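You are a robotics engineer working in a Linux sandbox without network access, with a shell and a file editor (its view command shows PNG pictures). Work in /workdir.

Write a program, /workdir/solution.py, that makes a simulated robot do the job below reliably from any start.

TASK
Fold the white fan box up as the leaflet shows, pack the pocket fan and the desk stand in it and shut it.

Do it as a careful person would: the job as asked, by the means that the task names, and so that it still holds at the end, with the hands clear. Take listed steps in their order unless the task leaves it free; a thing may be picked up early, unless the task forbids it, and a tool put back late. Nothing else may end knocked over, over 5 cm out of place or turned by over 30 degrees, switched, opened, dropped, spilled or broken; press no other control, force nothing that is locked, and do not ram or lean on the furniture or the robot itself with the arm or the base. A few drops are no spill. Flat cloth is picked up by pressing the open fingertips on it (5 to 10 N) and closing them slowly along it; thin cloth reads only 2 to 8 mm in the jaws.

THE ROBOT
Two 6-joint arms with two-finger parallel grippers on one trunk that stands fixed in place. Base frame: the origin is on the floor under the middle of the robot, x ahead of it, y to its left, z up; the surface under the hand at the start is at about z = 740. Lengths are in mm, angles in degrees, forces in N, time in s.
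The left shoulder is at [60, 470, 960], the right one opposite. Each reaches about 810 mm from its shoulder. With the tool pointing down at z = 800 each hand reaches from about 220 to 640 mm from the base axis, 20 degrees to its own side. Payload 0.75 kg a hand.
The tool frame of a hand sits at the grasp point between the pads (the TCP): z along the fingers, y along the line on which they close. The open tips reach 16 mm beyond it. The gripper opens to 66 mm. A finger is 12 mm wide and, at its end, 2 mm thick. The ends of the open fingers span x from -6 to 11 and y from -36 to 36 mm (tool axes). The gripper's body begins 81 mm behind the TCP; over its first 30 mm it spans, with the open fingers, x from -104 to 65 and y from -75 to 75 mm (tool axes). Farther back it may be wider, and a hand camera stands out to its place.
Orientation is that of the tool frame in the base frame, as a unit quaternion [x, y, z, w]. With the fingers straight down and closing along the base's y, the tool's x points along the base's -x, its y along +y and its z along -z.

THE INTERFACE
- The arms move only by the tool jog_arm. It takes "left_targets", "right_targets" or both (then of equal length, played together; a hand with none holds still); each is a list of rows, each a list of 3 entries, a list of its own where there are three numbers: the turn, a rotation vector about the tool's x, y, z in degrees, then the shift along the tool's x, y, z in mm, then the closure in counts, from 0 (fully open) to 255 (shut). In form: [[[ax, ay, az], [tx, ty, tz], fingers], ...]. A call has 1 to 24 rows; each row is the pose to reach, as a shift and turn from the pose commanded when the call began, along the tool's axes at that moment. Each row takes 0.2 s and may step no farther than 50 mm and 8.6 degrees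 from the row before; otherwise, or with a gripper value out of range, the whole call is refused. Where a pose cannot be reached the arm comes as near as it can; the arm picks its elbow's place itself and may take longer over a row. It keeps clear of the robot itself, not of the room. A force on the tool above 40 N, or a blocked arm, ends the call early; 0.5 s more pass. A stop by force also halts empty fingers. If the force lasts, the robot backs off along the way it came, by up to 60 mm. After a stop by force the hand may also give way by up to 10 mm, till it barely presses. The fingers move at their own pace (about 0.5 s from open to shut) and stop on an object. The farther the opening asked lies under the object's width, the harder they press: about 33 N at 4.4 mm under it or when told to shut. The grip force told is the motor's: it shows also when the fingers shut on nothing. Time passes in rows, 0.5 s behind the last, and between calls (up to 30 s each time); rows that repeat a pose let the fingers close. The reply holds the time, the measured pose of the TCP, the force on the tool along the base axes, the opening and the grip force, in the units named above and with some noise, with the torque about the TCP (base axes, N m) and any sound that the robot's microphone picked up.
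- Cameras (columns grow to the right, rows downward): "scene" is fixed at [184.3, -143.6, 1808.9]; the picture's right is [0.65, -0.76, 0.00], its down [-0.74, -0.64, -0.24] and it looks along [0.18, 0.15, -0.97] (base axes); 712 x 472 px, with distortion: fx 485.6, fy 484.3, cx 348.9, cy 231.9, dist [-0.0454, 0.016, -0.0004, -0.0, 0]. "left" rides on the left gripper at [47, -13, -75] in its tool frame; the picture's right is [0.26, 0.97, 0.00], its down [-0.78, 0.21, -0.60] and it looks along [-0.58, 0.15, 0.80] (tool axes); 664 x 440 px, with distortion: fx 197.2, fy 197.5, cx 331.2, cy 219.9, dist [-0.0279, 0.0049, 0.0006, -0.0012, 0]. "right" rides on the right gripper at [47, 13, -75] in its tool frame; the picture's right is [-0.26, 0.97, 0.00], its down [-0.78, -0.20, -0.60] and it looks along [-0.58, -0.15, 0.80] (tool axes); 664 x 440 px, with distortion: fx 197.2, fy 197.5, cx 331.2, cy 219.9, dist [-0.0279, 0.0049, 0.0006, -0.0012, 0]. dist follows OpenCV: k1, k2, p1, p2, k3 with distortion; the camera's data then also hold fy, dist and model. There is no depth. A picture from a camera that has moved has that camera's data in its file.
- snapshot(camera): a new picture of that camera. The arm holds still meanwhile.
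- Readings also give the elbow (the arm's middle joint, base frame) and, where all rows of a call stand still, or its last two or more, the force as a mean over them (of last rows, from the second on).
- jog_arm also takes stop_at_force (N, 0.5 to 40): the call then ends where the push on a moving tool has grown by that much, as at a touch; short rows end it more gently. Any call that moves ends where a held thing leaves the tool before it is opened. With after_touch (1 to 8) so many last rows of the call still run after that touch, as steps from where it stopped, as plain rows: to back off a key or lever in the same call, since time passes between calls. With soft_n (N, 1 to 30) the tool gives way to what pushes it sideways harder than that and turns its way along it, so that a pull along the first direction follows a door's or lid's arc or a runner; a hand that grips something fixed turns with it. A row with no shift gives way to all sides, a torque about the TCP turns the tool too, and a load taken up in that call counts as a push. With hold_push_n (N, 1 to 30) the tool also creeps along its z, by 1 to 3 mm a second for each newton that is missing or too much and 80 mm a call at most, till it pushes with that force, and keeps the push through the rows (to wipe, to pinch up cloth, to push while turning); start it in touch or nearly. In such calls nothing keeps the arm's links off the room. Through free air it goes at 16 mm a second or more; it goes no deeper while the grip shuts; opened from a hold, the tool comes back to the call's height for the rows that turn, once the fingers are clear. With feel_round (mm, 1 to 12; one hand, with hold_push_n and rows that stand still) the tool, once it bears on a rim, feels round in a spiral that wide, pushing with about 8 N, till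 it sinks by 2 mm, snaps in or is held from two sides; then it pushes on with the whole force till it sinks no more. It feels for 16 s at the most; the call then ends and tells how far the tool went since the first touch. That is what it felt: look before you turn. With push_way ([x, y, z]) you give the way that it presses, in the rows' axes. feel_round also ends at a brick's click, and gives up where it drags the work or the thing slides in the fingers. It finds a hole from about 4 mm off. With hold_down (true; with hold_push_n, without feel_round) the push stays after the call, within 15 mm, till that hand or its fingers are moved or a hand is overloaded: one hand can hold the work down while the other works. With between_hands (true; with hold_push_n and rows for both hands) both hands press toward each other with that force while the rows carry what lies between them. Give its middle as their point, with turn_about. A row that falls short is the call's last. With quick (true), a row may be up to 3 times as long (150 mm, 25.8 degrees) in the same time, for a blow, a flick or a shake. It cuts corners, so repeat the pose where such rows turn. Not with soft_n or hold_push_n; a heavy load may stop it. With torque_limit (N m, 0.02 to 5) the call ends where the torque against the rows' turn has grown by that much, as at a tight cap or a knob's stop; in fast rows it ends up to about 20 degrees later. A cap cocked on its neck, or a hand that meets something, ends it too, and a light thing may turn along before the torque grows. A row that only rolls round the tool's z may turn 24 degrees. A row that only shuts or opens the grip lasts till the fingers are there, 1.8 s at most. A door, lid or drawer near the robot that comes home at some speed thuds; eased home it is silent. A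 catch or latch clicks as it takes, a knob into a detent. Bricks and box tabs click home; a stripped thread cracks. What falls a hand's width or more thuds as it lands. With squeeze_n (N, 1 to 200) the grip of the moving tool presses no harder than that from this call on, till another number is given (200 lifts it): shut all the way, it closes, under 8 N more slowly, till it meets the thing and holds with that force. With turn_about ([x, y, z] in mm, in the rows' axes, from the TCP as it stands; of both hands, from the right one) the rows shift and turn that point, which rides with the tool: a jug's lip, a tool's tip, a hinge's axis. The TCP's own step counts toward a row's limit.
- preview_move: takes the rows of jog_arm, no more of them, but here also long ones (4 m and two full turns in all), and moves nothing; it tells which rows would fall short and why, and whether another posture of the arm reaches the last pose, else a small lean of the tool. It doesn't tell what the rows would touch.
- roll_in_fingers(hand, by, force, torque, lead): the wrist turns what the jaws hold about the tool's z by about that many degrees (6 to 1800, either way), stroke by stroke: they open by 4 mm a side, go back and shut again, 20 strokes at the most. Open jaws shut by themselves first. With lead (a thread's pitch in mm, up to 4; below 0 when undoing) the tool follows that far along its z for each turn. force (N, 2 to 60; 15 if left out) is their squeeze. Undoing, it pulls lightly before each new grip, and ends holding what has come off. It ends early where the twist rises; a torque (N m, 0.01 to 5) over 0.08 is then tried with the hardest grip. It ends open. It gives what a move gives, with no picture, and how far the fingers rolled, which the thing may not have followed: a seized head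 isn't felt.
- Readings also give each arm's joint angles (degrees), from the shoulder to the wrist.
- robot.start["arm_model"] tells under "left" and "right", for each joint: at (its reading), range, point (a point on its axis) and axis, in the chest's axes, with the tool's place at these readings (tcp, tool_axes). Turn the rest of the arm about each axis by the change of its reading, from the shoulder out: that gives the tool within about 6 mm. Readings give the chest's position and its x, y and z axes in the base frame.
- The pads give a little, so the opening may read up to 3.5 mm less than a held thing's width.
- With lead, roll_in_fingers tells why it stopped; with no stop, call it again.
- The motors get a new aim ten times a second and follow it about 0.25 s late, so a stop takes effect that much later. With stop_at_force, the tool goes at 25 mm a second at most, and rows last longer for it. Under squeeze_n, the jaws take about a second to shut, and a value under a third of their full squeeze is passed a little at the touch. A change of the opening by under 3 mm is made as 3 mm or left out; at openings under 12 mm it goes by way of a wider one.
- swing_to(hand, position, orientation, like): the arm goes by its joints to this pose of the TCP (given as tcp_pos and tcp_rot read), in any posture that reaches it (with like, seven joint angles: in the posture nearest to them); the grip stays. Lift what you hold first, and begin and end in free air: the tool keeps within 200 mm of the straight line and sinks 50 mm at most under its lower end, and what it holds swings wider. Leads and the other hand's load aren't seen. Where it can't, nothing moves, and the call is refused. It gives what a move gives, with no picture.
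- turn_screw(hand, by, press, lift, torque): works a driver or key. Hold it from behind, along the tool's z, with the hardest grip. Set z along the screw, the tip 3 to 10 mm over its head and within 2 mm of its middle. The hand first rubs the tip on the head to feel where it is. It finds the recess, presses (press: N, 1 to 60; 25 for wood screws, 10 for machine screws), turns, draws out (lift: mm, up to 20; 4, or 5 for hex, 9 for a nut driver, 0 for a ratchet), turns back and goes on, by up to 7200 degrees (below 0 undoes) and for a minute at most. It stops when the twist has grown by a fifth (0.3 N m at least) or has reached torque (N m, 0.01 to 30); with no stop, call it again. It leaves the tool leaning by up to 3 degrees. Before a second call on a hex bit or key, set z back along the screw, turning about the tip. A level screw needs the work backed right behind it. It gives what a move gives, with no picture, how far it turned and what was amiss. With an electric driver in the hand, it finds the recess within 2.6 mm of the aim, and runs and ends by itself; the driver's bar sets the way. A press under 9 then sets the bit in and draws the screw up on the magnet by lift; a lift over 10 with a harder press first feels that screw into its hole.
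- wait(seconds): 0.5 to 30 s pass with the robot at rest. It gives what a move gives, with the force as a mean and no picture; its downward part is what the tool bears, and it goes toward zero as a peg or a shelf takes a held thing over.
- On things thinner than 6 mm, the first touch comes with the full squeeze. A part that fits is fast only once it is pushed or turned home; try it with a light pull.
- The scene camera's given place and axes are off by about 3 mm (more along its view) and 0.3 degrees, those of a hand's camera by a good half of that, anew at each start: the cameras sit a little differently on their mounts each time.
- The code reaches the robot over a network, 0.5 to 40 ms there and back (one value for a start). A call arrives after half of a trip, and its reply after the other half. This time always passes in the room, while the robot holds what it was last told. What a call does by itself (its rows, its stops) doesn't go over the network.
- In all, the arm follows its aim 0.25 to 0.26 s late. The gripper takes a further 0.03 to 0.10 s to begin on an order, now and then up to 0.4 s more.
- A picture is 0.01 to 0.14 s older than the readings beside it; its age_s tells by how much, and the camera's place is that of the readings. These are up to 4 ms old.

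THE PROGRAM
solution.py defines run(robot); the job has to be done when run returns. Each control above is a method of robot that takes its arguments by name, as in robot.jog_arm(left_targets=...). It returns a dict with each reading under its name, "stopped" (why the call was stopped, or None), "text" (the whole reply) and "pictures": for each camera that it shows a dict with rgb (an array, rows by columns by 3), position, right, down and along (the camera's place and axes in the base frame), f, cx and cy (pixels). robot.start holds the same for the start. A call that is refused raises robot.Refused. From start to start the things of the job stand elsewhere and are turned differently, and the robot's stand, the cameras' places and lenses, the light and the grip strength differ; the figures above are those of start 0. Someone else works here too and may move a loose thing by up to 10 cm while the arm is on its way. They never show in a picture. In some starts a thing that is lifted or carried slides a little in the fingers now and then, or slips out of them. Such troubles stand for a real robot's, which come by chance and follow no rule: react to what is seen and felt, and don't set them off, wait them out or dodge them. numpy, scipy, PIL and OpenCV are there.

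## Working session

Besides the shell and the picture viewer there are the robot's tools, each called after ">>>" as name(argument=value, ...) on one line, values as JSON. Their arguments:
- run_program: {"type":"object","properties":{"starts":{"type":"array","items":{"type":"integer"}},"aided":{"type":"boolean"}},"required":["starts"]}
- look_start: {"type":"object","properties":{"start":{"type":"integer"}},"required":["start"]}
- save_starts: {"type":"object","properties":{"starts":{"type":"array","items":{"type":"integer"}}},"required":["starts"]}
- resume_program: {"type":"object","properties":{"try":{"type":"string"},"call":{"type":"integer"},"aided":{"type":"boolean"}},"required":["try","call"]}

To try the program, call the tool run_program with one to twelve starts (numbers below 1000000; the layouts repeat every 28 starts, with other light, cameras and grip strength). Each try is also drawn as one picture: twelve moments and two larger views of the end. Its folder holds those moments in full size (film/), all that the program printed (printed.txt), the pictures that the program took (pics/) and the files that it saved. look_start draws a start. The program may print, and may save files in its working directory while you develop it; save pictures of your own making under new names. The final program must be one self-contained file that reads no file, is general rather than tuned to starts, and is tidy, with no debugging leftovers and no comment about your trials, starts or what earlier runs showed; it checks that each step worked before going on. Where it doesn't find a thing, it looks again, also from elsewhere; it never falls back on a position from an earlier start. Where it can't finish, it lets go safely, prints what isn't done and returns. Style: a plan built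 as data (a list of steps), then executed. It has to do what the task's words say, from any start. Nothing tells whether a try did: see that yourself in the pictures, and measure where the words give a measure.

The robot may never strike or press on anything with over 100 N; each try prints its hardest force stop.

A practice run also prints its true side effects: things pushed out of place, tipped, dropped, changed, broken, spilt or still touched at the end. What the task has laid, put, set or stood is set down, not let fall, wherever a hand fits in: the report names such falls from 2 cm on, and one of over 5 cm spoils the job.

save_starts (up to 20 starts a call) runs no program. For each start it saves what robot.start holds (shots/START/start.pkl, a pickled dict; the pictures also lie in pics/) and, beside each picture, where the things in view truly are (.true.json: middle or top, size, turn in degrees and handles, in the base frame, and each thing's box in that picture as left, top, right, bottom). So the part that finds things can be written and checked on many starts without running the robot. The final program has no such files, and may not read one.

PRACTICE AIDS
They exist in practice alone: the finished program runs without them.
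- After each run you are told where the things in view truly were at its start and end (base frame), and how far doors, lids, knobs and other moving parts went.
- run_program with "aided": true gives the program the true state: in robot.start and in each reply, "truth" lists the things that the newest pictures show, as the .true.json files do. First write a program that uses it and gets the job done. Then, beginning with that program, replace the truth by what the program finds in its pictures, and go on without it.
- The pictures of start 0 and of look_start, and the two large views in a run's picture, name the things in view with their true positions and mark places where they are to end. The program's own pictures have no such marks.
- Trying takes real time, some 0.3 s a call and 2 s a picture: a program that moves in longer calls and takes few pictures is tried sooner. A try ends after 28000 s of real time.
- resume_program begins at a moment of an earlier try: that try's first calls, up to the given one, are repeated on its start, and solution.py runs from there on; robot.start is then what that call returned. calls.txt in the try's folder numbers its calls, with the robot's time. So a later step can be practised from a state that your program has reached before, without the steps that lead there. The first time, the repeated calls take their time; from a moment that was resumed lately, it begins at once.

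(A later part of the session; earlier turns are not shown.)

```bash
cd /workdir; wc -l src/*; cat src/p1_geometry.py src/p2*.py
```

```text
   95 src/p1_geometry.py
  141 src/p2_blank.py
  236 src/p3_vision.py
  269 src/p4_arms.py
  169 src/p5_job.py
  583 src/p6_handling.py
   89 src/p7_plan.py
 1582 total
"""Folds the white fan box from its flat blank, packs the fan and the stand in it and shuts it.

The card springs back to a little over half of the angle it was bent to, so each panel is bent well
past its place. The box frame has its origin under the middle of the base, u toward the far side
wall, v toward the front wall and z up. Lengths are in mm, angles in degrees, forces in N.
"""
import re
from collections import namedtuple
from contextlib import suppress
from functools import partial

import cv2
import numpy as np
from scipy.ndimage import map_coordinates
from scipy.optimize import least_squares
from scipy.spatial import cKDTree
from scipy.spatial.transform import Rotation

TABLE = 740.
HANDS = ('left', 'right')
OTHER = {'left': 'right', 'right': 'left'}
SIDE = {'left': 1, 'right': -1}


class Trouble(Exception):
    """A step cannot go on as it was planned."""


# ---------------------------------------------------------------- geometry

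def pose(position=(0, 0, 0), rotation=None):
    T = np.eye(4)
    T[:3, 3] = position
    if rotation is not None:
        T[:3, :3] = rotation
    return T


def inv(T):
    return pose(-T[:3, :3].T @ T[:3, 3], T[:3, :3].T)


def apply(T, points):
    return np.asarray(points, float) @ T[:3, :3].T + T[:3, 3]


def turn(vector):
    return cv2.Rodrigues(np.radians(np.asarray(vector, float)))[0]


def turn_of(R):
    return np.degrees(Rotation.from_matrix(R).as_rotvec())


def twist(x):
    return pose(x[:3], turn(x[3:6]))


def gap(A, B):
    """The shift and the turn that lead from B to A."""
    return np.r_[A[:3, 3] - B[:3, 3], turn_of(A[:3, :3] @ B[:3, :3].T)]


def blend(A, B, t):
    return pose(A[:3, 3] * (1 - t) + B[:3, 3] * t, A[:3, :3] @ turn(t * turn_of(A[:3, :3].T @ B[:3, :3])))


def level(x, y, yaw, z=TABLE):
    return pose([x, y, z], turn([0, 0, yaw]))


def place_of(T):
    return np.array([T[0, 3], T[1, 3], np.degrees(np.arctan2(T[1, 0], T[0, 0]))])


def unit(angle):
    return np.array([np.cos(np.radians(angle)), np.sin(np.radians(angle))])


def wrap(angle, half=180):
    return (angle + half) % (2 * half) - half


def normed(vectors):
    return vectors / (np.linalg.norm(vectors, axis=-1, keepdims=True) + 1e-9)


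def span(low, high, step):
    return np.arange(low, high + step / 2, step)


def grid(*axes):
    return np.stack(np.meshgrid(*axes, indexing='ij'), -1).reshape(-1, len(axes))


# ---------------------------------------------------------------- the blank

CARD = 2.8
HALF = CARD / 2
Panel = namedtuple('Panel', 'parent point axis outline')


def both_halves(points):
    return points + [(-u, v) for u, v in points[::-1]]


def make_panels():
    """Each panel with the panel it hangs on, a point and the axis of its crease, and its flat outline."""
    panels = {
        'base': Panel(None, None, None, both_halves([(126.5, -64.1), (126.5, 64.1)])),
        'front': Panel('base', (0, 64.1), (1, 0), both_halves([(127.5, 64.1), (127.5, 117.2)])),
        'rim': Panel('front', (0, 117.2), (1, 0), both_halves([(123.5, 117.2), (123.5, 123.9)])),
        'inner': Panel('rim', (0, 123.9), (1, 0), both_halves(
            [(123.5, 123.9), (120.5, 175.5), (87.5, 175.5), (85.5, 178.5), (54.5, 178.5), (52.5, 175.5)])),
        'back': Panel('base', (0, -64.1), (-1, 0), both_halves([(126.5, -117), (126.5, -64.1)])),
        'lid': Panel('back', (0, -117), (-1, 0), both_halves([(122, -235.2), (122, -117)])),
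        'flap': Panel('lid', (0, -235.2), (-1, 0), both_halves([(105, -279.7), (117, -235.2)]))}
    side = np.array([(126.5, -60.7), (179.7, -60.7), (179.7, 60.7), (126.5, 60.7)])
    ear = np.array([(129.8, 60.7), (177.5, 60.7), (177.5, 101), (167.7, 120.7), (129.8, 120.7)])
    wing = np.array([(122, -123.5), (132, -126.5), (141, -133), (150, -143), (159, -157), (167, -172),
                     (167, -211), (122, -228)])
    for su, end in ((1, 'far'), (-1, 'near')):
        panels[f'{end} side'] = Panel('base', (su * 126.5, 0), (0, -su), side * (su, 1))
        panels[f'{end} front ear'] = Panel(f'{end} side', (0, 60.7), (1, 0), ear * (su, 1))
        panels[f'{end} back ear'] = Panel(f'{end} side', (0, -60.7), (-1, 0), ear * (su, -1))
        panels[f'{end} wing'] = Panel('lid', (su * 122, 0), (0, -su), wing * (su, 1))
    return panels


class Blank:
    """The shape of the card at given folds, and which of its edges a camera sees."""
    panels = make_panels()
    names = list(panels)
    hinges = names[1:]

    def __init__(self):
        self.map = np.full((1200, 1200), -1, np.int32)
        samples = []
        for k, panel in enumerate(self.panels.values()):
            outline = np.array(panel.outline, float)
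            cv2.fillPoly(self.map, [np.round(outline * 2 + 600).astype(np.int32)], k)
            outward = np.sign(cv2.contourArea(outline.astype(np.float32), True))
            for a, b in zip(outline, np.roll(outline, -1, 0)):
                count, along = max(1, int(np.linalg.norm(b - a) / 5)), normed(b - a)
                for t in (np.arange(count) + .5) / count:
                    samples.append([*(a + t * (b - a)), HALF, outward * along[1], -outward * along[0], 0, k])
        samples = np.array(samples)
        self.point, self.outward, self.panel = samples[:, :3], samples[:, 3:6], samples[:, 6].astype(int)
        self.is_cut = self.panel_at(self.point + 1.2 * self.outward) < 0
        self.carried = np.array([[self.hangs_on(name, hinge) for hinge in self.hinges] for name in self.names])

    def hangs_on(self, name, hinge):
        return name is not None and (name == hinge or self.hangs_on(self.panels[name].parent, hinge))

    def panel_at(self, flat_points):
        cell = np.clip(np.round(flat_points[:, :2] * 2 + 600), 0, 1199).astype(int)
        return self.map[cell[:, 1], cell[:, 0]]

    def frames(self, folds):
        frames = {'base': np.eye(4)}
        for name in self.hinges:
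            parent, point, axis, _ = self.panels[name]
            R, point = turn(np.r_[axis, 0] * folds[name]), np.r_[point, HALF]
            frames[name] = frames[parent] @ pose(point - R @ point, R)
        return np.array(list(frames.values()))

    def first_hits(self, frames, eye, targets, but=-1):
        """Where the rays from eye to the targets first meet a panel, as a share of their length."""
        nearest = np.full(len(targets), np.inf)
        for k, frame in enumerate(frames):
            origin, rays = apply(inv(frame), eye), (targets - eye) @ frame[:3, :3]
            share = (HALF - origin[2]) / np.where(np.abs(rays[:, 2]) < 1e-6, 1e-6, rays[:, 2])
            hit = (share > 0) & (self.panel_at(origin + share[:, None] * rays) == k) & (but != k)
            nearest = np.where(hit, np.minimum(nearest, share), nearest)
        return nearest

    def white_rims(self, frames, eye, focal, panels):
        """Points where a white face of the chosen panels ends against the table or a brown cut edge, as seen from eye.

        Returns the points, the ways out of the face across the view, their panels and whether the
        table lies behind them.
        """
        chosen = panels[self.panel]
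        panel, frame = self.panel[chosen], frames[self.panel[chosen]]
        middle = np.einsum('nij,nj->ni', frame[:, :3, :3], self.point[chosen]) + frame[:, :3, 3]
        outward = np.einsum('nij,nj->ni', frame[:, :3, :3], self.outward[chosen])
        distance, sight = np.linalg.norm(eye - middle, axis=1), normed(eye - middle)
        squareness = (frame[:, :3, 2] * sight).sum(1)
        points = middle + HALF * np.sign(squareness)[:, None] * frame[:, :3, 2]
        across = normed(np.cross(np.cross(frame[:, :3, 2], outward), sight))
        across *= np.sign((across * outward).sum(1))[:, None]
        pixel = distance / focal
        hidden = self.first_hits(frames, eye, points - 1.5 * outward, panel) < 1 - 2 / distance
        near_table = points[:, 2] < 220 * sight[:, 2]
        bare = near_table & np.isinf(self.first_hits(frames, eye, points + (3.5 * pixel)[:, None] * across))
        cut_shows = self.is_cut[chosen] & (CARD * (outward * sight).sum(1) > .8 * pixel)
        seen = ~hidden & (np.abs(squareness) > .12) & (bare | cut_shows)
        return points[seen], across[seen], panel[seen], bare[seen]

    def footprint(self, folds):
        """Points on the card as it shows from above, and points on the table around it."""
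        u, v = span(-216, 216, 12), span(-312, 216, 12)
        points = np.c_[grid(u, v), np.zeros(len(u) * len(v))]
        share = self.first_hits(self.frames(folds), np.array([0, 0, 1e4]), points)
        covered = np.isfinite(share)
        points[covered, 2] = 1e4 * (1 - share[covered])
        near = cv2.dilate(covered.reshape(len(u), -1).astype(np.uint8), np.ones((5, 5), np.uint8)).ravel() > 0
        return points[covered][::5], points[near & ~covered][::3]


BLANK = Blank()
EARS = [f'{end} {wall} ear' for wall in ('front', 'back') for end in ('far', 'near')]


def disc(x, radius, angles):
    return [(x + radius * unit(a)[0], radius * unit(a)[1]) for a in angles]


def fan_outline(grow):
    handle = [(x, s * (15 + grow)) for x in span(8, 72, 16) for s in (1, -1)]
    return disc(-42, 38 + grow, span(45, 315, 30)) + handle + [(80 + grow, y) for y in (-8, 0, 8)]


def stand_outline(grow):
    return disc(0, 23 + grow, span(0, 340, 20))


Thing = namedtuple('Thing', 'colours outline height turns clear_score')
THINGS = {'fan': Thing(('purple', 'not purple'), fan_outline, 22, span(0, 345, 15), .6),
          'stand': Thing(('white', 'wood'), stand_outline, 17, [0], .7)}


def outline_of(name, place):
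    return apply(level(*place), [(x, y, 0) for x, y in THINGS[name].outline(0)])
```

```bash
cd /workdir; cat src/p4*.py src/p5*.py
```

```text
# ---------------------------------------------------------------- arms

JOINTS = [0, 1, 3, 4, 5, 6]
TIP, TIP_HALF, OPEN = pose([3.4, 0, 16.35]), 5, 66
DOWN = np.diag([-1., 1, -1])
# Per joint: degrees of sag and of unread flex per N m of weight, degrees of friction, N m per degree.
SAG, FLEX = np.array([0, .114, .125, .6, .2, .8]), np.array([0, 0, 0, 0, .45, 0])
FRICTION, STIFFNESS = np.array([.03, .88, .5, .17, .26, .15]), np.array([3, 4.4, 4, .85, 2.5, .6])

Aim = namedtuple('Aim', 'pose width push', defaults=(None, None, None))


class Slipped(Trouble):
    """What the jaws held has left them."""


def attitude(facing, lean=0, tilt=0):
    """A hand whose fingers point down and, by lean, toward facing; its jaws close across that way."""
    return turn([0, 0, facing]) @ turn([tilt, 0, 0]) @ turn([0, -lean, 0]) @ DOWN


def finger_at(point, R, finger=0, width=OPEN):
    """The pose that puts the lowest corner of one fingertip (+1 or -1 along the tool's y) at point."""
    return pose(point - R[:, 1] * finger * width / 2 + R[:, 0] * TIP_HALF * np.clip(8 * R[2, 0], -1, 1), R)


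def pushing(x, y, z):
    return Aim(push=(x, y, z))


class Arm:
    """One arm: where its fingertips truly are, and which orders take them to a pose with a push."""

    def __init__(self, name, start):
        model, chest = start['arm_model'][name], np.array(start['chest position'])
        self.name, self.zero, self.limits = name, np.array(model['at'])[JOINTS], np.array(model['range'])[JOINTS]
        self.points, self.axes = np.array(model['point'])[JOINTS] + chest, normed(np.array(model['axis'])[JOINTS])
        self.home = pose(model['tcp'] + chest, Rotation.from_matrix(np.array(model['tool_axes']).T).as_matrix())
        tool = pose(start[name + '_tcp_pos'], Rotation.from_quat(start[name + '_tcp_rot']).as_matrix())
        self.mount, self.mount_error = inv(tool) @ camera_pose(start['pictures'][name]), np.eye(4)
        self.offsets, self.bias, self.closure = np.zeros(6), np.zeros((2, 6)), 0
        self.read(start)
        self.let_be()

    def read(self, reply):
        angles = np.array(reply[self.name + '_joint angles'])[JOINTS]
        T, J = self.jacobian(angles)
        miss = reply[self.name + '_tcp_pos'] - T[:3, 3]
        self.angles = angles + J[:3].T @ np.linalg.solve(J[:3] @ J[:3].T + 2.7 * np.eye(3), miss)
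        self.width, self.grip_force = reply[self.name + '_grip_width'], reply[self.name + '_gripper_force']

    def let_be(self, ordered=None):
        """Takes the place where the arm stands as its aim."""
        self.aim, self.way, self.push = self.angles, np.zeros(6), np.zeros(3)
        self.ordered = self.order() if ordered is None else ordered

    def chain(self, angles):
        M, points, axes = np.eye(4), [], []
        for point, axis, angle in zip(self.points, self.axes, angles - self.zero):
            points.append(apply(M, point))
            axes.append(M[:3, :3] @ axis)
            R = turn(axis * angle)
            M = M @ pose(point - R @ point, R)
        return M @ self.home, np.array(points), np.array(axes)

    def jacobian(self, angles):
        T, points, axes = self.chain(angles)
        return T, np.r_[np.radians(np.cross(axes, T[:3, 3] - points)).T, axes.T]

    def torques(self, angles, push=(0, 0, 0)):
        """The torques on the joints from the arm's weight and for a push of the fingertips."""
        T, p, axes = self.chain(angles)
        centres = np.array([(p[1] + p[2]) / 2, .4 * p[2] + .6 * p[3], (p[3] + p[4]) / 2, (p[4] + p[5]) / 2,
                            apply(T, [-15, 0, -95])])
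        borne = np.triu(np.ones((6, 6)))[:, 1:] * [.8, .75, .4, .1, .8]
        levers = borne @ centres - borne.sum(1)[:, None] * p
        return ((axes * np.cross(levers, [0, 0, -9.81])).sum(1) / 1000,
                (axes * np.cross((T @ TIP)[:3, 3] - p, push)).sum(1) / 1000)

    def errors(self, angles):
        return self.offsets + FLEX * self.torques(angles)[0]

    def tip(self, angles=None):
        angles = self.angles if angles is None else angles
        return self.chain(angles + self.errors(angles))[0] @ TIP

    def eye(self, angles=None):
        return self.tip(angles) @ inv(TIP) @ self.mount @ self.mount_error

    def lag(self):
        return (self.tip(self.aim) - self.tip())[:3, 3]

    def solve(self, tip, angles):
        """The joint readings that put the fingertips at a pose, in the posture of the readings given."""
        goal, scale = tip @ inv(TIP), np.array([1, 1, 1, 3.5, 3.5, 3.5])
        for _ in range(40):
            T, J = self.jacobian(angles + self.errors(angles))
            miss, J = gap(goal, T) * scale, J * scale[:, None]
            if np.abs(miss).max() < .05:
                break
            step = np.linalg.solve(J.T @ J + .008 * np.eye(6), J.T @ miss)
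            angles = np.clip(angles + step * min(1, 23 / np.abs(step).max()), *(self.limits + (2.5, -2.5)).T)
        if np.linalg.norm(miss) > 1 or angles[2] < 14:
            raise Trouble(f'the {self.name} arm cannot reach {tip[:3, 3].round()}')
        return angles

    def reaches(self, tip):
        try:
            shoulder, elbow = self.solve(tip, self.aim)[1:3]
        except Trouble:
            return False
        return shoulder < 64.5 and elbow > 21

    def order(self):
        """The tool pose to order so that the soft joints come to rest at their aim."""
        weight, push = self.torques(self.aim, self.push)
        bias = np.where(self.way > 0, *self.bias) * np.abs(self.way)
        return self.chain(self.aim + FRICTION * self.way - SAG * weight + bias + push / STIFFNESS)[0]

    def plan(self, aims, frame, step, swing):
        """Rows (order, closure) that lead through aims given in frame; the last becomes the arm's aim."""
        rows, here, closure = [], self.tip(self.aim), self.closure
        for aim in aims:
            aim = aim if isinstance(aim, Aim) else Aim(aim)
            there = here if aim.pose is None else frame @ aim.pose
            closures = closure, closure if aim.width is None else 255 * (1 - aim.width / OPEN)
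            pushes = self.push, self.push if aim.push is None else frame[:3, :3] @ aim.push
            count = parts_for(here, there, step, swing)
            for t in np.arange(1, count + 1) / count:
                angles = self.solve(blend(here, there, t), self.aim)
                self.way = np.clip(self.way + (angles - self.aim) / .06, -1, 1)
                self.aim, self.push = angles, (1 - t) * pushes[0] + t * pushes[1]
                rows.append((self.order(), (1 - t) * closures[0] + t * closures[1]))
            here, closure = there, closures[1]
        return rows


def parts_for(A, B, step, swing):
    d = gap(B, A)
    return max(1, int(np.ceil(max(np.linalg.norm(d[:3]) / step, np.linalg.norm(d[3:]) / swing))))


class Hands:
    """Moves both arms. Poses and pushes are given in the box frame unless another is named."""

    def __init__(self, robot):
        self.robot, self.box, self.clicks = robot, level(0, 0, 0), 0
        self.arms = {hand: Arm(hand, robot.start) for hand in HANDS}

    def call(self, control, **arguments):
        try:
            reply = getattr(self.robot, control)(**arguments)
        except self.robot.Refused as refusal:
            raise Trouble(f'{control} was refused: {refusal}') from refusal
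        if 'left_tcp_pos' in reply:
            for arm in self.arms.values():
                arm.read(reply)
        self.clicks += sum(line.count('click') for line in reply['text'].split('\n') if 'heard' in line)
        return reply

    def wait(self, seconds):
        self.call('wait', seconds=seconds)

    def swing(self, hand, tip):
        """Goes by the joints to a pose in the base frame; from then on the arm's order is known exactly."""
        arm = self.arms[hand]
        angles = arm.solve(tip, arm.angles)
        tool = arm.chain(angles)[0]
        self.call('swing_to', hand=hand, position=tool[:3, 3].tolist(), like=np.insert(angles, 2, 0).tolist(),
                  orientation=Rotation.from_matrix(tool[:3, :3]).as_quat().tolist())
        arm.let_be(tool)

    def play(self, rows, **options):
        """Sends each hand's rows, split into steps and calls of the size that the robot takes."""
        rows = {hand: [(self.arms[hand].ordered, self.arms[hand].closure)] + own for hand, own in rows.items()}
        fine = []
        for before, after in zip(zip(*rows.values()), list(zip(*rows.values()))[1:]):
            count = max(parts_for(a[0], b[0], 48, 8.4) for a, b in zip(before, after))
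            fine += [[(blend(a[0], b[0], (k + 1) / count), b[1]) for a, b in zip(before, after)] for k in range(count)]
        for part in np.array_split(np.arange(len(fine)), int(np.ceil(len(fine) / 24))):
            orders = {}
            for i, hand in enumerate(rows):
                arm = self.arms[hand]
                orders[hand] = [arm.ordered] + [fine[k][i][0] for k in part]
                moves = [(inv(arm.ordered) @ fine[k][i][0], fine[k][i][1]) for k in part]
                options[hand + '_targets'] = [[turn_of(T[:3, :3]).tolist(), T[:3, 3].tolist(), int(round(closure))]
                                              for T, closure in moves]
                arm.ordered, arm.closure = fine[part[-1]][i]
            self.check_played(self.call('jog_arm', **options), orders)

    def check_played(self, reply, orders):
        """Raises if a call ended early, after noting which order each arm is left with."""
        shortfalls = re.findall(r'(left|right) hand out of reach.*?\(row (\d+).*?short by ([\d.]+) mm and ([\d.]+)', reply['text'])
        if not reply['stopped'] and not shortfalls:
            return
        standing = {hand: arm.ordered for hand, arm in self.arms.items()}
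        for _, row, *_ in shortfalls:
            standing.update({hand: own[int(row)] for hand, own in orders.items()})
        for hand, row, *short in shortfalls:
            wanted, before = orders[hand][int(row)], orders[hand][int(row) - 1]
            whole = np.linalg.norm(gap(wanted, before).reshape(2, 3), axis=1)
            standing[hand] = blend(wanted, before, min(1, (np.array(short, float) / (whole + .1)).max()))
        for hand, arm in self.arms.items():
            arm.let_be(None if reply['stopped'] else standing[hand])
        reason = str(reply['stopped'] or 'a pose was out of reach')
        raise (Slipped if 'left the tool' in reason else Trouble)(reason)

    def go(self, frame=None, step=30, swing=7, rest=0, squeeze=None, **paths):
        frame = self.box if frame is None else frame
        rows = {hand: self.arms[hand].plan(aims, frame, step, swing) for hand, aims in paths.items()}
        count = max(map(len, rows.values())) + rest
        self.play({hand: own + own[-1:] * (count - len(own)) for hand, own in rows.items()},
                  **({'squeeze_n': squeeze} if squeeze else {}))

    def grip(self, hand, width, squeeze=200, rest=3):
        self.go(rest=rest, squeeze=squeeze, **{hand: [Aim(width=width)]})

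    def follow(self, most, step=5, **paths):
        """Goes through aims one at a time and adds up to most N (or so many per hand and axis) against the lag."""
        trims = {hand: np.zeros(3) for hand in paths}
        for aims in zip(*paths.values()):
            self.go(step=step, **{hand: [aim._replace(push=aim.push + trims[hand])] for hand, aim in zip(paths, aims)})
            for hand in paths:
                limit = np.array(most[hand] if isinstance(most, dict) else most)
                trims[hand] = np.clip(trims[hand] + .3 * self.arms[hand].lag() @ self.box[:3, :3], -limit, limit)

    def press_on(self, hand, most, tries=4):
        """Pushes harder the way the hand is pushing, with most N at most, till it has got to its aim."""
        arm = self.arms[hand]
        way = normed(arm.push)
        for _ in range(tries):
            lag, force = way @ arm.lag(), way @ arm.push
            more = np.clip(.5 * lag, .3 - force, most - force)
            if abs(lag) < 1 or abs(more) < .2:
                return
            arm.push = arm.push + more * way
            if lag > 0:
                arm.way = np.sign(np.round(arm.solve(pose(3 * way) @ arm.tip(arm.aim), arm.aim) - arm.aim, 1))
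            self.play({hand: [(arm.order(), arm.closure)]})

    def settle(self, hand):
        """Takes a hand in free air to within a millimetre of its aim and learns its joints' friction."""
        arm = self.arms[hand]
        for _ in range(3):
            if np.linalg.norm(arm.lag()) < 1:
                return
            miss = arm.aim - arm.angles
            arm.bias = np.clip(arm.bias + .6 * miss * [arm.way > .9, arm.way < -.9], -.5, .5)
            arm.way = np.sign(miss) * (np.abs(miss) > .07)
            self.play({hand: [(arm.order(), arm.closure)]})

    def aimed(self, hand):
        arm = self.arms[hand]
        return inv(self.box) @ arm.tip(arm.aim)

    def risen(self, hand, height):
        T = self.aimed(hand)
        T[2, 3] = max(T[2, 3], height)
        return T

    def lift_off(self, *hands, height=110):
        self.go(step=12, **{hand: [pushing(0, 0, 0), self.risen(hand, 25), self.risen(hand, height)] for hand in hands})

    def lean_for(self, hand, least, poses_at, frame=None):
        """The smallest lean, from least on, with which the arm reaches all poses_at(lean) without stretching."""
        frame, arm, leans = self.box if frame is None else frame, self.arms[hand], span(least, least + 35, 5)
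        return next((lean for lean in leans if all(arm.reaches(frame @ T) for T in poses_at(lean))), leans[-1])


# ---------------------------------------------------------------- what is known of the work

PARKED = {hand: pose([310, SIDE[hand] * 400, TABLE + 230], attitude(-15 * SIDE[hand], 12)) for hand in HANDS}
# Poses of the left hand (x, y, height, facing, lean, roll) from which its camera sees the flat blank.
CALIBRATION_POSES = [(330, 200, 130, -90, 0, 0), (400, 160, 90, -50, 20, 30), (330, 60, 130, -90, 20, -50),
                     (440, 40, 110, -45, 35, -30), (320, -30, 110, -80, 30, 40), (300, 120, 90, -120, 10, 0)]
# Poses of the left hand (x, y, facing) from which its camera sees its half of the table.
LOOKOUTS = [(310, 400, -15), (450, 380, 0), (400, 300, -80), (400, 480, -90)]


class Job(Hands):
    """The hands with what the cameras have shown: the box's place and folds, the fan and the stand."""

    def __init__(self, robot):
        super().__init__(robot)
        self.folds, self.fixed, self.peaks = dict.fromkeys(BLANK.hinges, 0.), {'rim'}, {}
        self.seen, self.places, self.packed_fan, self.first_x, self.attempt = dict(self.folds), {}, None, None, 0
        self.scene_error, self.calibrated = np.eye(4), False
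        self.casts = {camera: [] for camera in ('scene',) + HANDS}

    def eye_of(self, camera, picture, angles=None):
        return camera_pose(picture) @ self.scene_error if camera == 'scene' else self.arms[camera].eye(angles)

    def snap(self, camera):
        picture = self.call('snapshot', camera=camera)['pictures'][camera]
        self.casts[camera].append(colour_cast(picture))
        return View(camera, picture, self.eye_of(camera, picture), np.median(self.casts[camera], 0))

    def fix(self, **folds):
        """Notes folds that a catch holds; they are not looked for again."""
        self.folds.update(folds)
        self.fixed.update(folds)

    def park(self):
        for hand in HANDS:
            self.swing(hand, PARKED[hand])

    def look_out(self, hand, k):
        x, y, facing = LOOKOUTS[k]
        self.go(np.eye(4), step=45, **{hand: [pose([x, SIDE[hand] * y, TABLE + 230], attitude(SIDE[hand] * facing, 12))]})
        return self.snap(hand)

    def calibrate(self, sightings):
        """Fits the joints' offsets and the cameras' errors to (view, joint readings) of the flat blank."""
        box, seen = self.box, []
        for view, angles in sightings:
            view.eye = self.eye_of(view.camera, view.picture, angles)
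            fit = fit_card([view], box, self.folds, [1e-3] * 3, {}, [(30, 30, 30, 10, 10, 10)], (40, 25, 15, 8, 4, 2.5, 2.5))
            if fit.found > 60 and fit.share > .55:
                spread = np.linalg.inv(fit.knowledge[-6:, -6:]) + np.diag([.4] * 3 + [.08] * 3) ** 2
                seen.append((view, angles, inv(box) @ fit.eyes[0], np.linalg.cholesky(np.linalg.inv(spread)).T))
        doubt = np.r_[50, 50, 20, 3, 3, 5, .3, .3, .3, [1, 1, 1, 2, 2, 2.5, .3, .3, .3, .2, .2, .2] * 2]

        def misfit(x):
            self.box, self.scene_error = box @ level(*x[:3], z=0), twist(x[3:9])
            for arm, own in zip(self.arms.values(), x[9:].reshape(2, 12)):
                arm.offsets, arm.mount_error = own[:6], twist(own[6:])
            return np.concatenate([x / doubt] + [
                weight @ gap(inv(self.box @ eye) @ self.eye_of(view.camera, view.picture, angles), np.eye(4))
                for view, angles, eye, weight in seen])

        solution = least_squares(misfit, np.zeros(len(doubt)), x_scale=doubt, loss='soft_l1', f_scale=3, max_nfev=12)
        good = np.linalg.norm(misfit(solution.x)[len(doubt):].reshape(-1, 6), axis=1) < 10
        return all(sum(ok for ok, (view, *_) in zip(good, seen) if view.camera == hand) >= 5 for hand in HANDS)

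    def best_reading(self, views, wanted):
        """Reads the views as expected; if that fits badly, also with less of the last change and the box elsewhere."""
        ears = {name: self.folds[name] for name in EARS if BLANK.panels[name].parent in wanted}
        bounds = {name: angle + 30 for name, angle in {**wanted, **ears}.items() if name not in self.fixed}
        fits = []
        for moved in (False, True):
            for part in (1, .5, 0) if bounds else (1,):
                folds = {**self.folds, **{name: part * self.folds[name] + (1 - part) * self.seen[name] for name in bounds}}
                fits.append(read_card(views, search_box(views, folds) if moved else self.box, folds, bounds, self.fixed))
                if fits[-1].share > .75:
                    return fits[-1]
        return max(fits, key=lambda fit: fit.found * fit.share)

    def survey(self, wanted=None, hands=HANDS, behind=110):
        """Looks at the box from the front and from behind, and finds it anew if it is not where it was."""
        for last in (False, True):
            stand = level(*np.clip(place_of(self.box), (300, -120, -20), (440, 150, 20)))
            self.go(step=40, **{hand: [self.risen(hand, 150), Aim(inv(self.box) @ stand @ pose(
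                [0, 110 if hand == 'left' else -behind, 170], attitude(-90 * SIDE[hand], 27)), OPEN)] for hand in hands})
            views = [self.snap(camera) for camera in ('scene', *hands)]
            fit = self.best_reading(views, wanted or {})
            shift = np.linalg.norm(gap(fit.box, self.box)[:2])
            if fit.share > .45 and fit.found > 100:
                self.box, self.folds, self.seen = fit.box, fit.folds, dict(fit.folds)
                if shift < 30 or last:
                    return views
        raise Trouble('the box does not look as it should')

    def glance(self, hand):
        """Corrects the box's place by the camera of a hand that is about to touch it."""
        fit = fit_card([self.snap(hand)], self.box, self.folds, (6, 6, 2), {}, [(.5, .5, .5, .1, .1, .1)])
        if fit.share < .45 and fit.sought > 30:
            raise Trouble('the box is no longer where it was')
        if fit.found > 50:
            self.box = fit.box

    def watch(self, hand, *guesses):
        """Reads the box's place, the lid and the flap while the hands stay at work, from the likeliest guess at them."""
        views, eye_doubt = [self.snap('scene'), self.snap(hand)], [(1.5, 1.5, 2, .15, .15, .15), (.5, .5, .5, .1, .1, .1)]
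        fits = [fit_card(views, self.box, {**self.folds, **guess}, (3, 3, 1), {'back': 1.5, 'lid': 8, 'flap': 8}, eye_doubt,
                         (25, 15, 8, 4, 2.5, 2.5)) for guess in guesses]
        fit = max(fits, key=lambda fit: fit.found * fit.share)
        if fit.share < .45:
            raise Trouble('the box does not look as it should')
        self.box, self.folds = fit.box, fit.folds

    def seek(self, name, views, places):
        """The best of the places for a thing; the white stand is not looked for on the white card."""
        if name == 'stand':
            card = apply(self.box, BLANK.footprint(self.folds)[0])
            places = places[cKDTree(card[:, :2]).query(places[:, :2])[0] > 25]
        return find_thing(views, name, places) if len(places) else (0, None)

    def locate(self, name, hand):
        """Finds the fan or the stand on the table, from more and more places till it shows well."""
        places, views = grid(span(170, 730, 10), span(-650, 650, 10), THINGS[name].turns), []
        for looker, k in [(looker, k) for looker in (hand, OTHER[hand]) for k in range(len(LOOKOUTS))]:
            views.append(self.look_out(looker, k))
            score, place = self.seek(name, views + [self.snap('scene')] * (k == 0), places)
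            if score > THINGS[name].clear_score:
                self.places[name] = place
                return
        raise Trouble(f'the {name} was not found')

    def look_again(self, name, hand):
        """Finds a thing anew from a hand above it, or else from afar; returns how far it lies from where it did."""
        before = self.places[name]
        near = before + grid(span(-130, 130, 10), span(-130, 130, 10), THINGS[name].turns)
        score, place = self.seek(name, [self.snap(hand)], near)
        if score < THINGS[name].clear_score - .1:
            self.go(**{hand: [self.risen(hand, 150)]})
            self.locate(name, hand)
            return np.inf
        self.places[name] = place
        return np.abs(outline_of(name, place) - outline_of(name, before)).max()


def get_bearings(job):
    """Finds the blank, calibrates both arms on it, and finds the fan and the stand."""
    job.park()
    scene = job.snap('scene')
    rough = search_box([scene] + [job.look_out(hand, 2) for hand in HANDS if job.attempt], job.folds)
    fit = read_card([scene], rough, job.folds, {})
    if fit.found < 50:
        raise Trouble('the blank was not found')
    job.box = fit.box
    job.first_x = job.first_x or job.box[0, 3]
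    sightings = [(scene, None)]
    for hand in HANDS:
        arm, s, own = job.arms[hand], SIDE[hand], []
        for x, y, z, facing, lean, roll in CALIBRATION_POSES:
            position = [x, s * y + np.clip(job.box[1, 3] - 30, -150, 120) / 2, TABLE + z]
            job.go(np.eye(4), step=45, **{hand: [pose(position, attitude(s * facing, lean) @ turn([0, 0, s * roll]))]})
            own.append((job.snap(hand), arm.angles))
        job.go(np.eye(4), step=45, **{hand: [PARKED[hand]]})
        arm.mount = fit_mount([view for view, _ in own], arm.mount)
        sightings += own
    if not (job.calibrate(sightings) or job.calibrate(sightings)):
        raise Trouble('the pictures of the blank do not agree')
    job.locate('fan', 'left')
    job.locate('stand', 'right')
    job.calibrated = True
```

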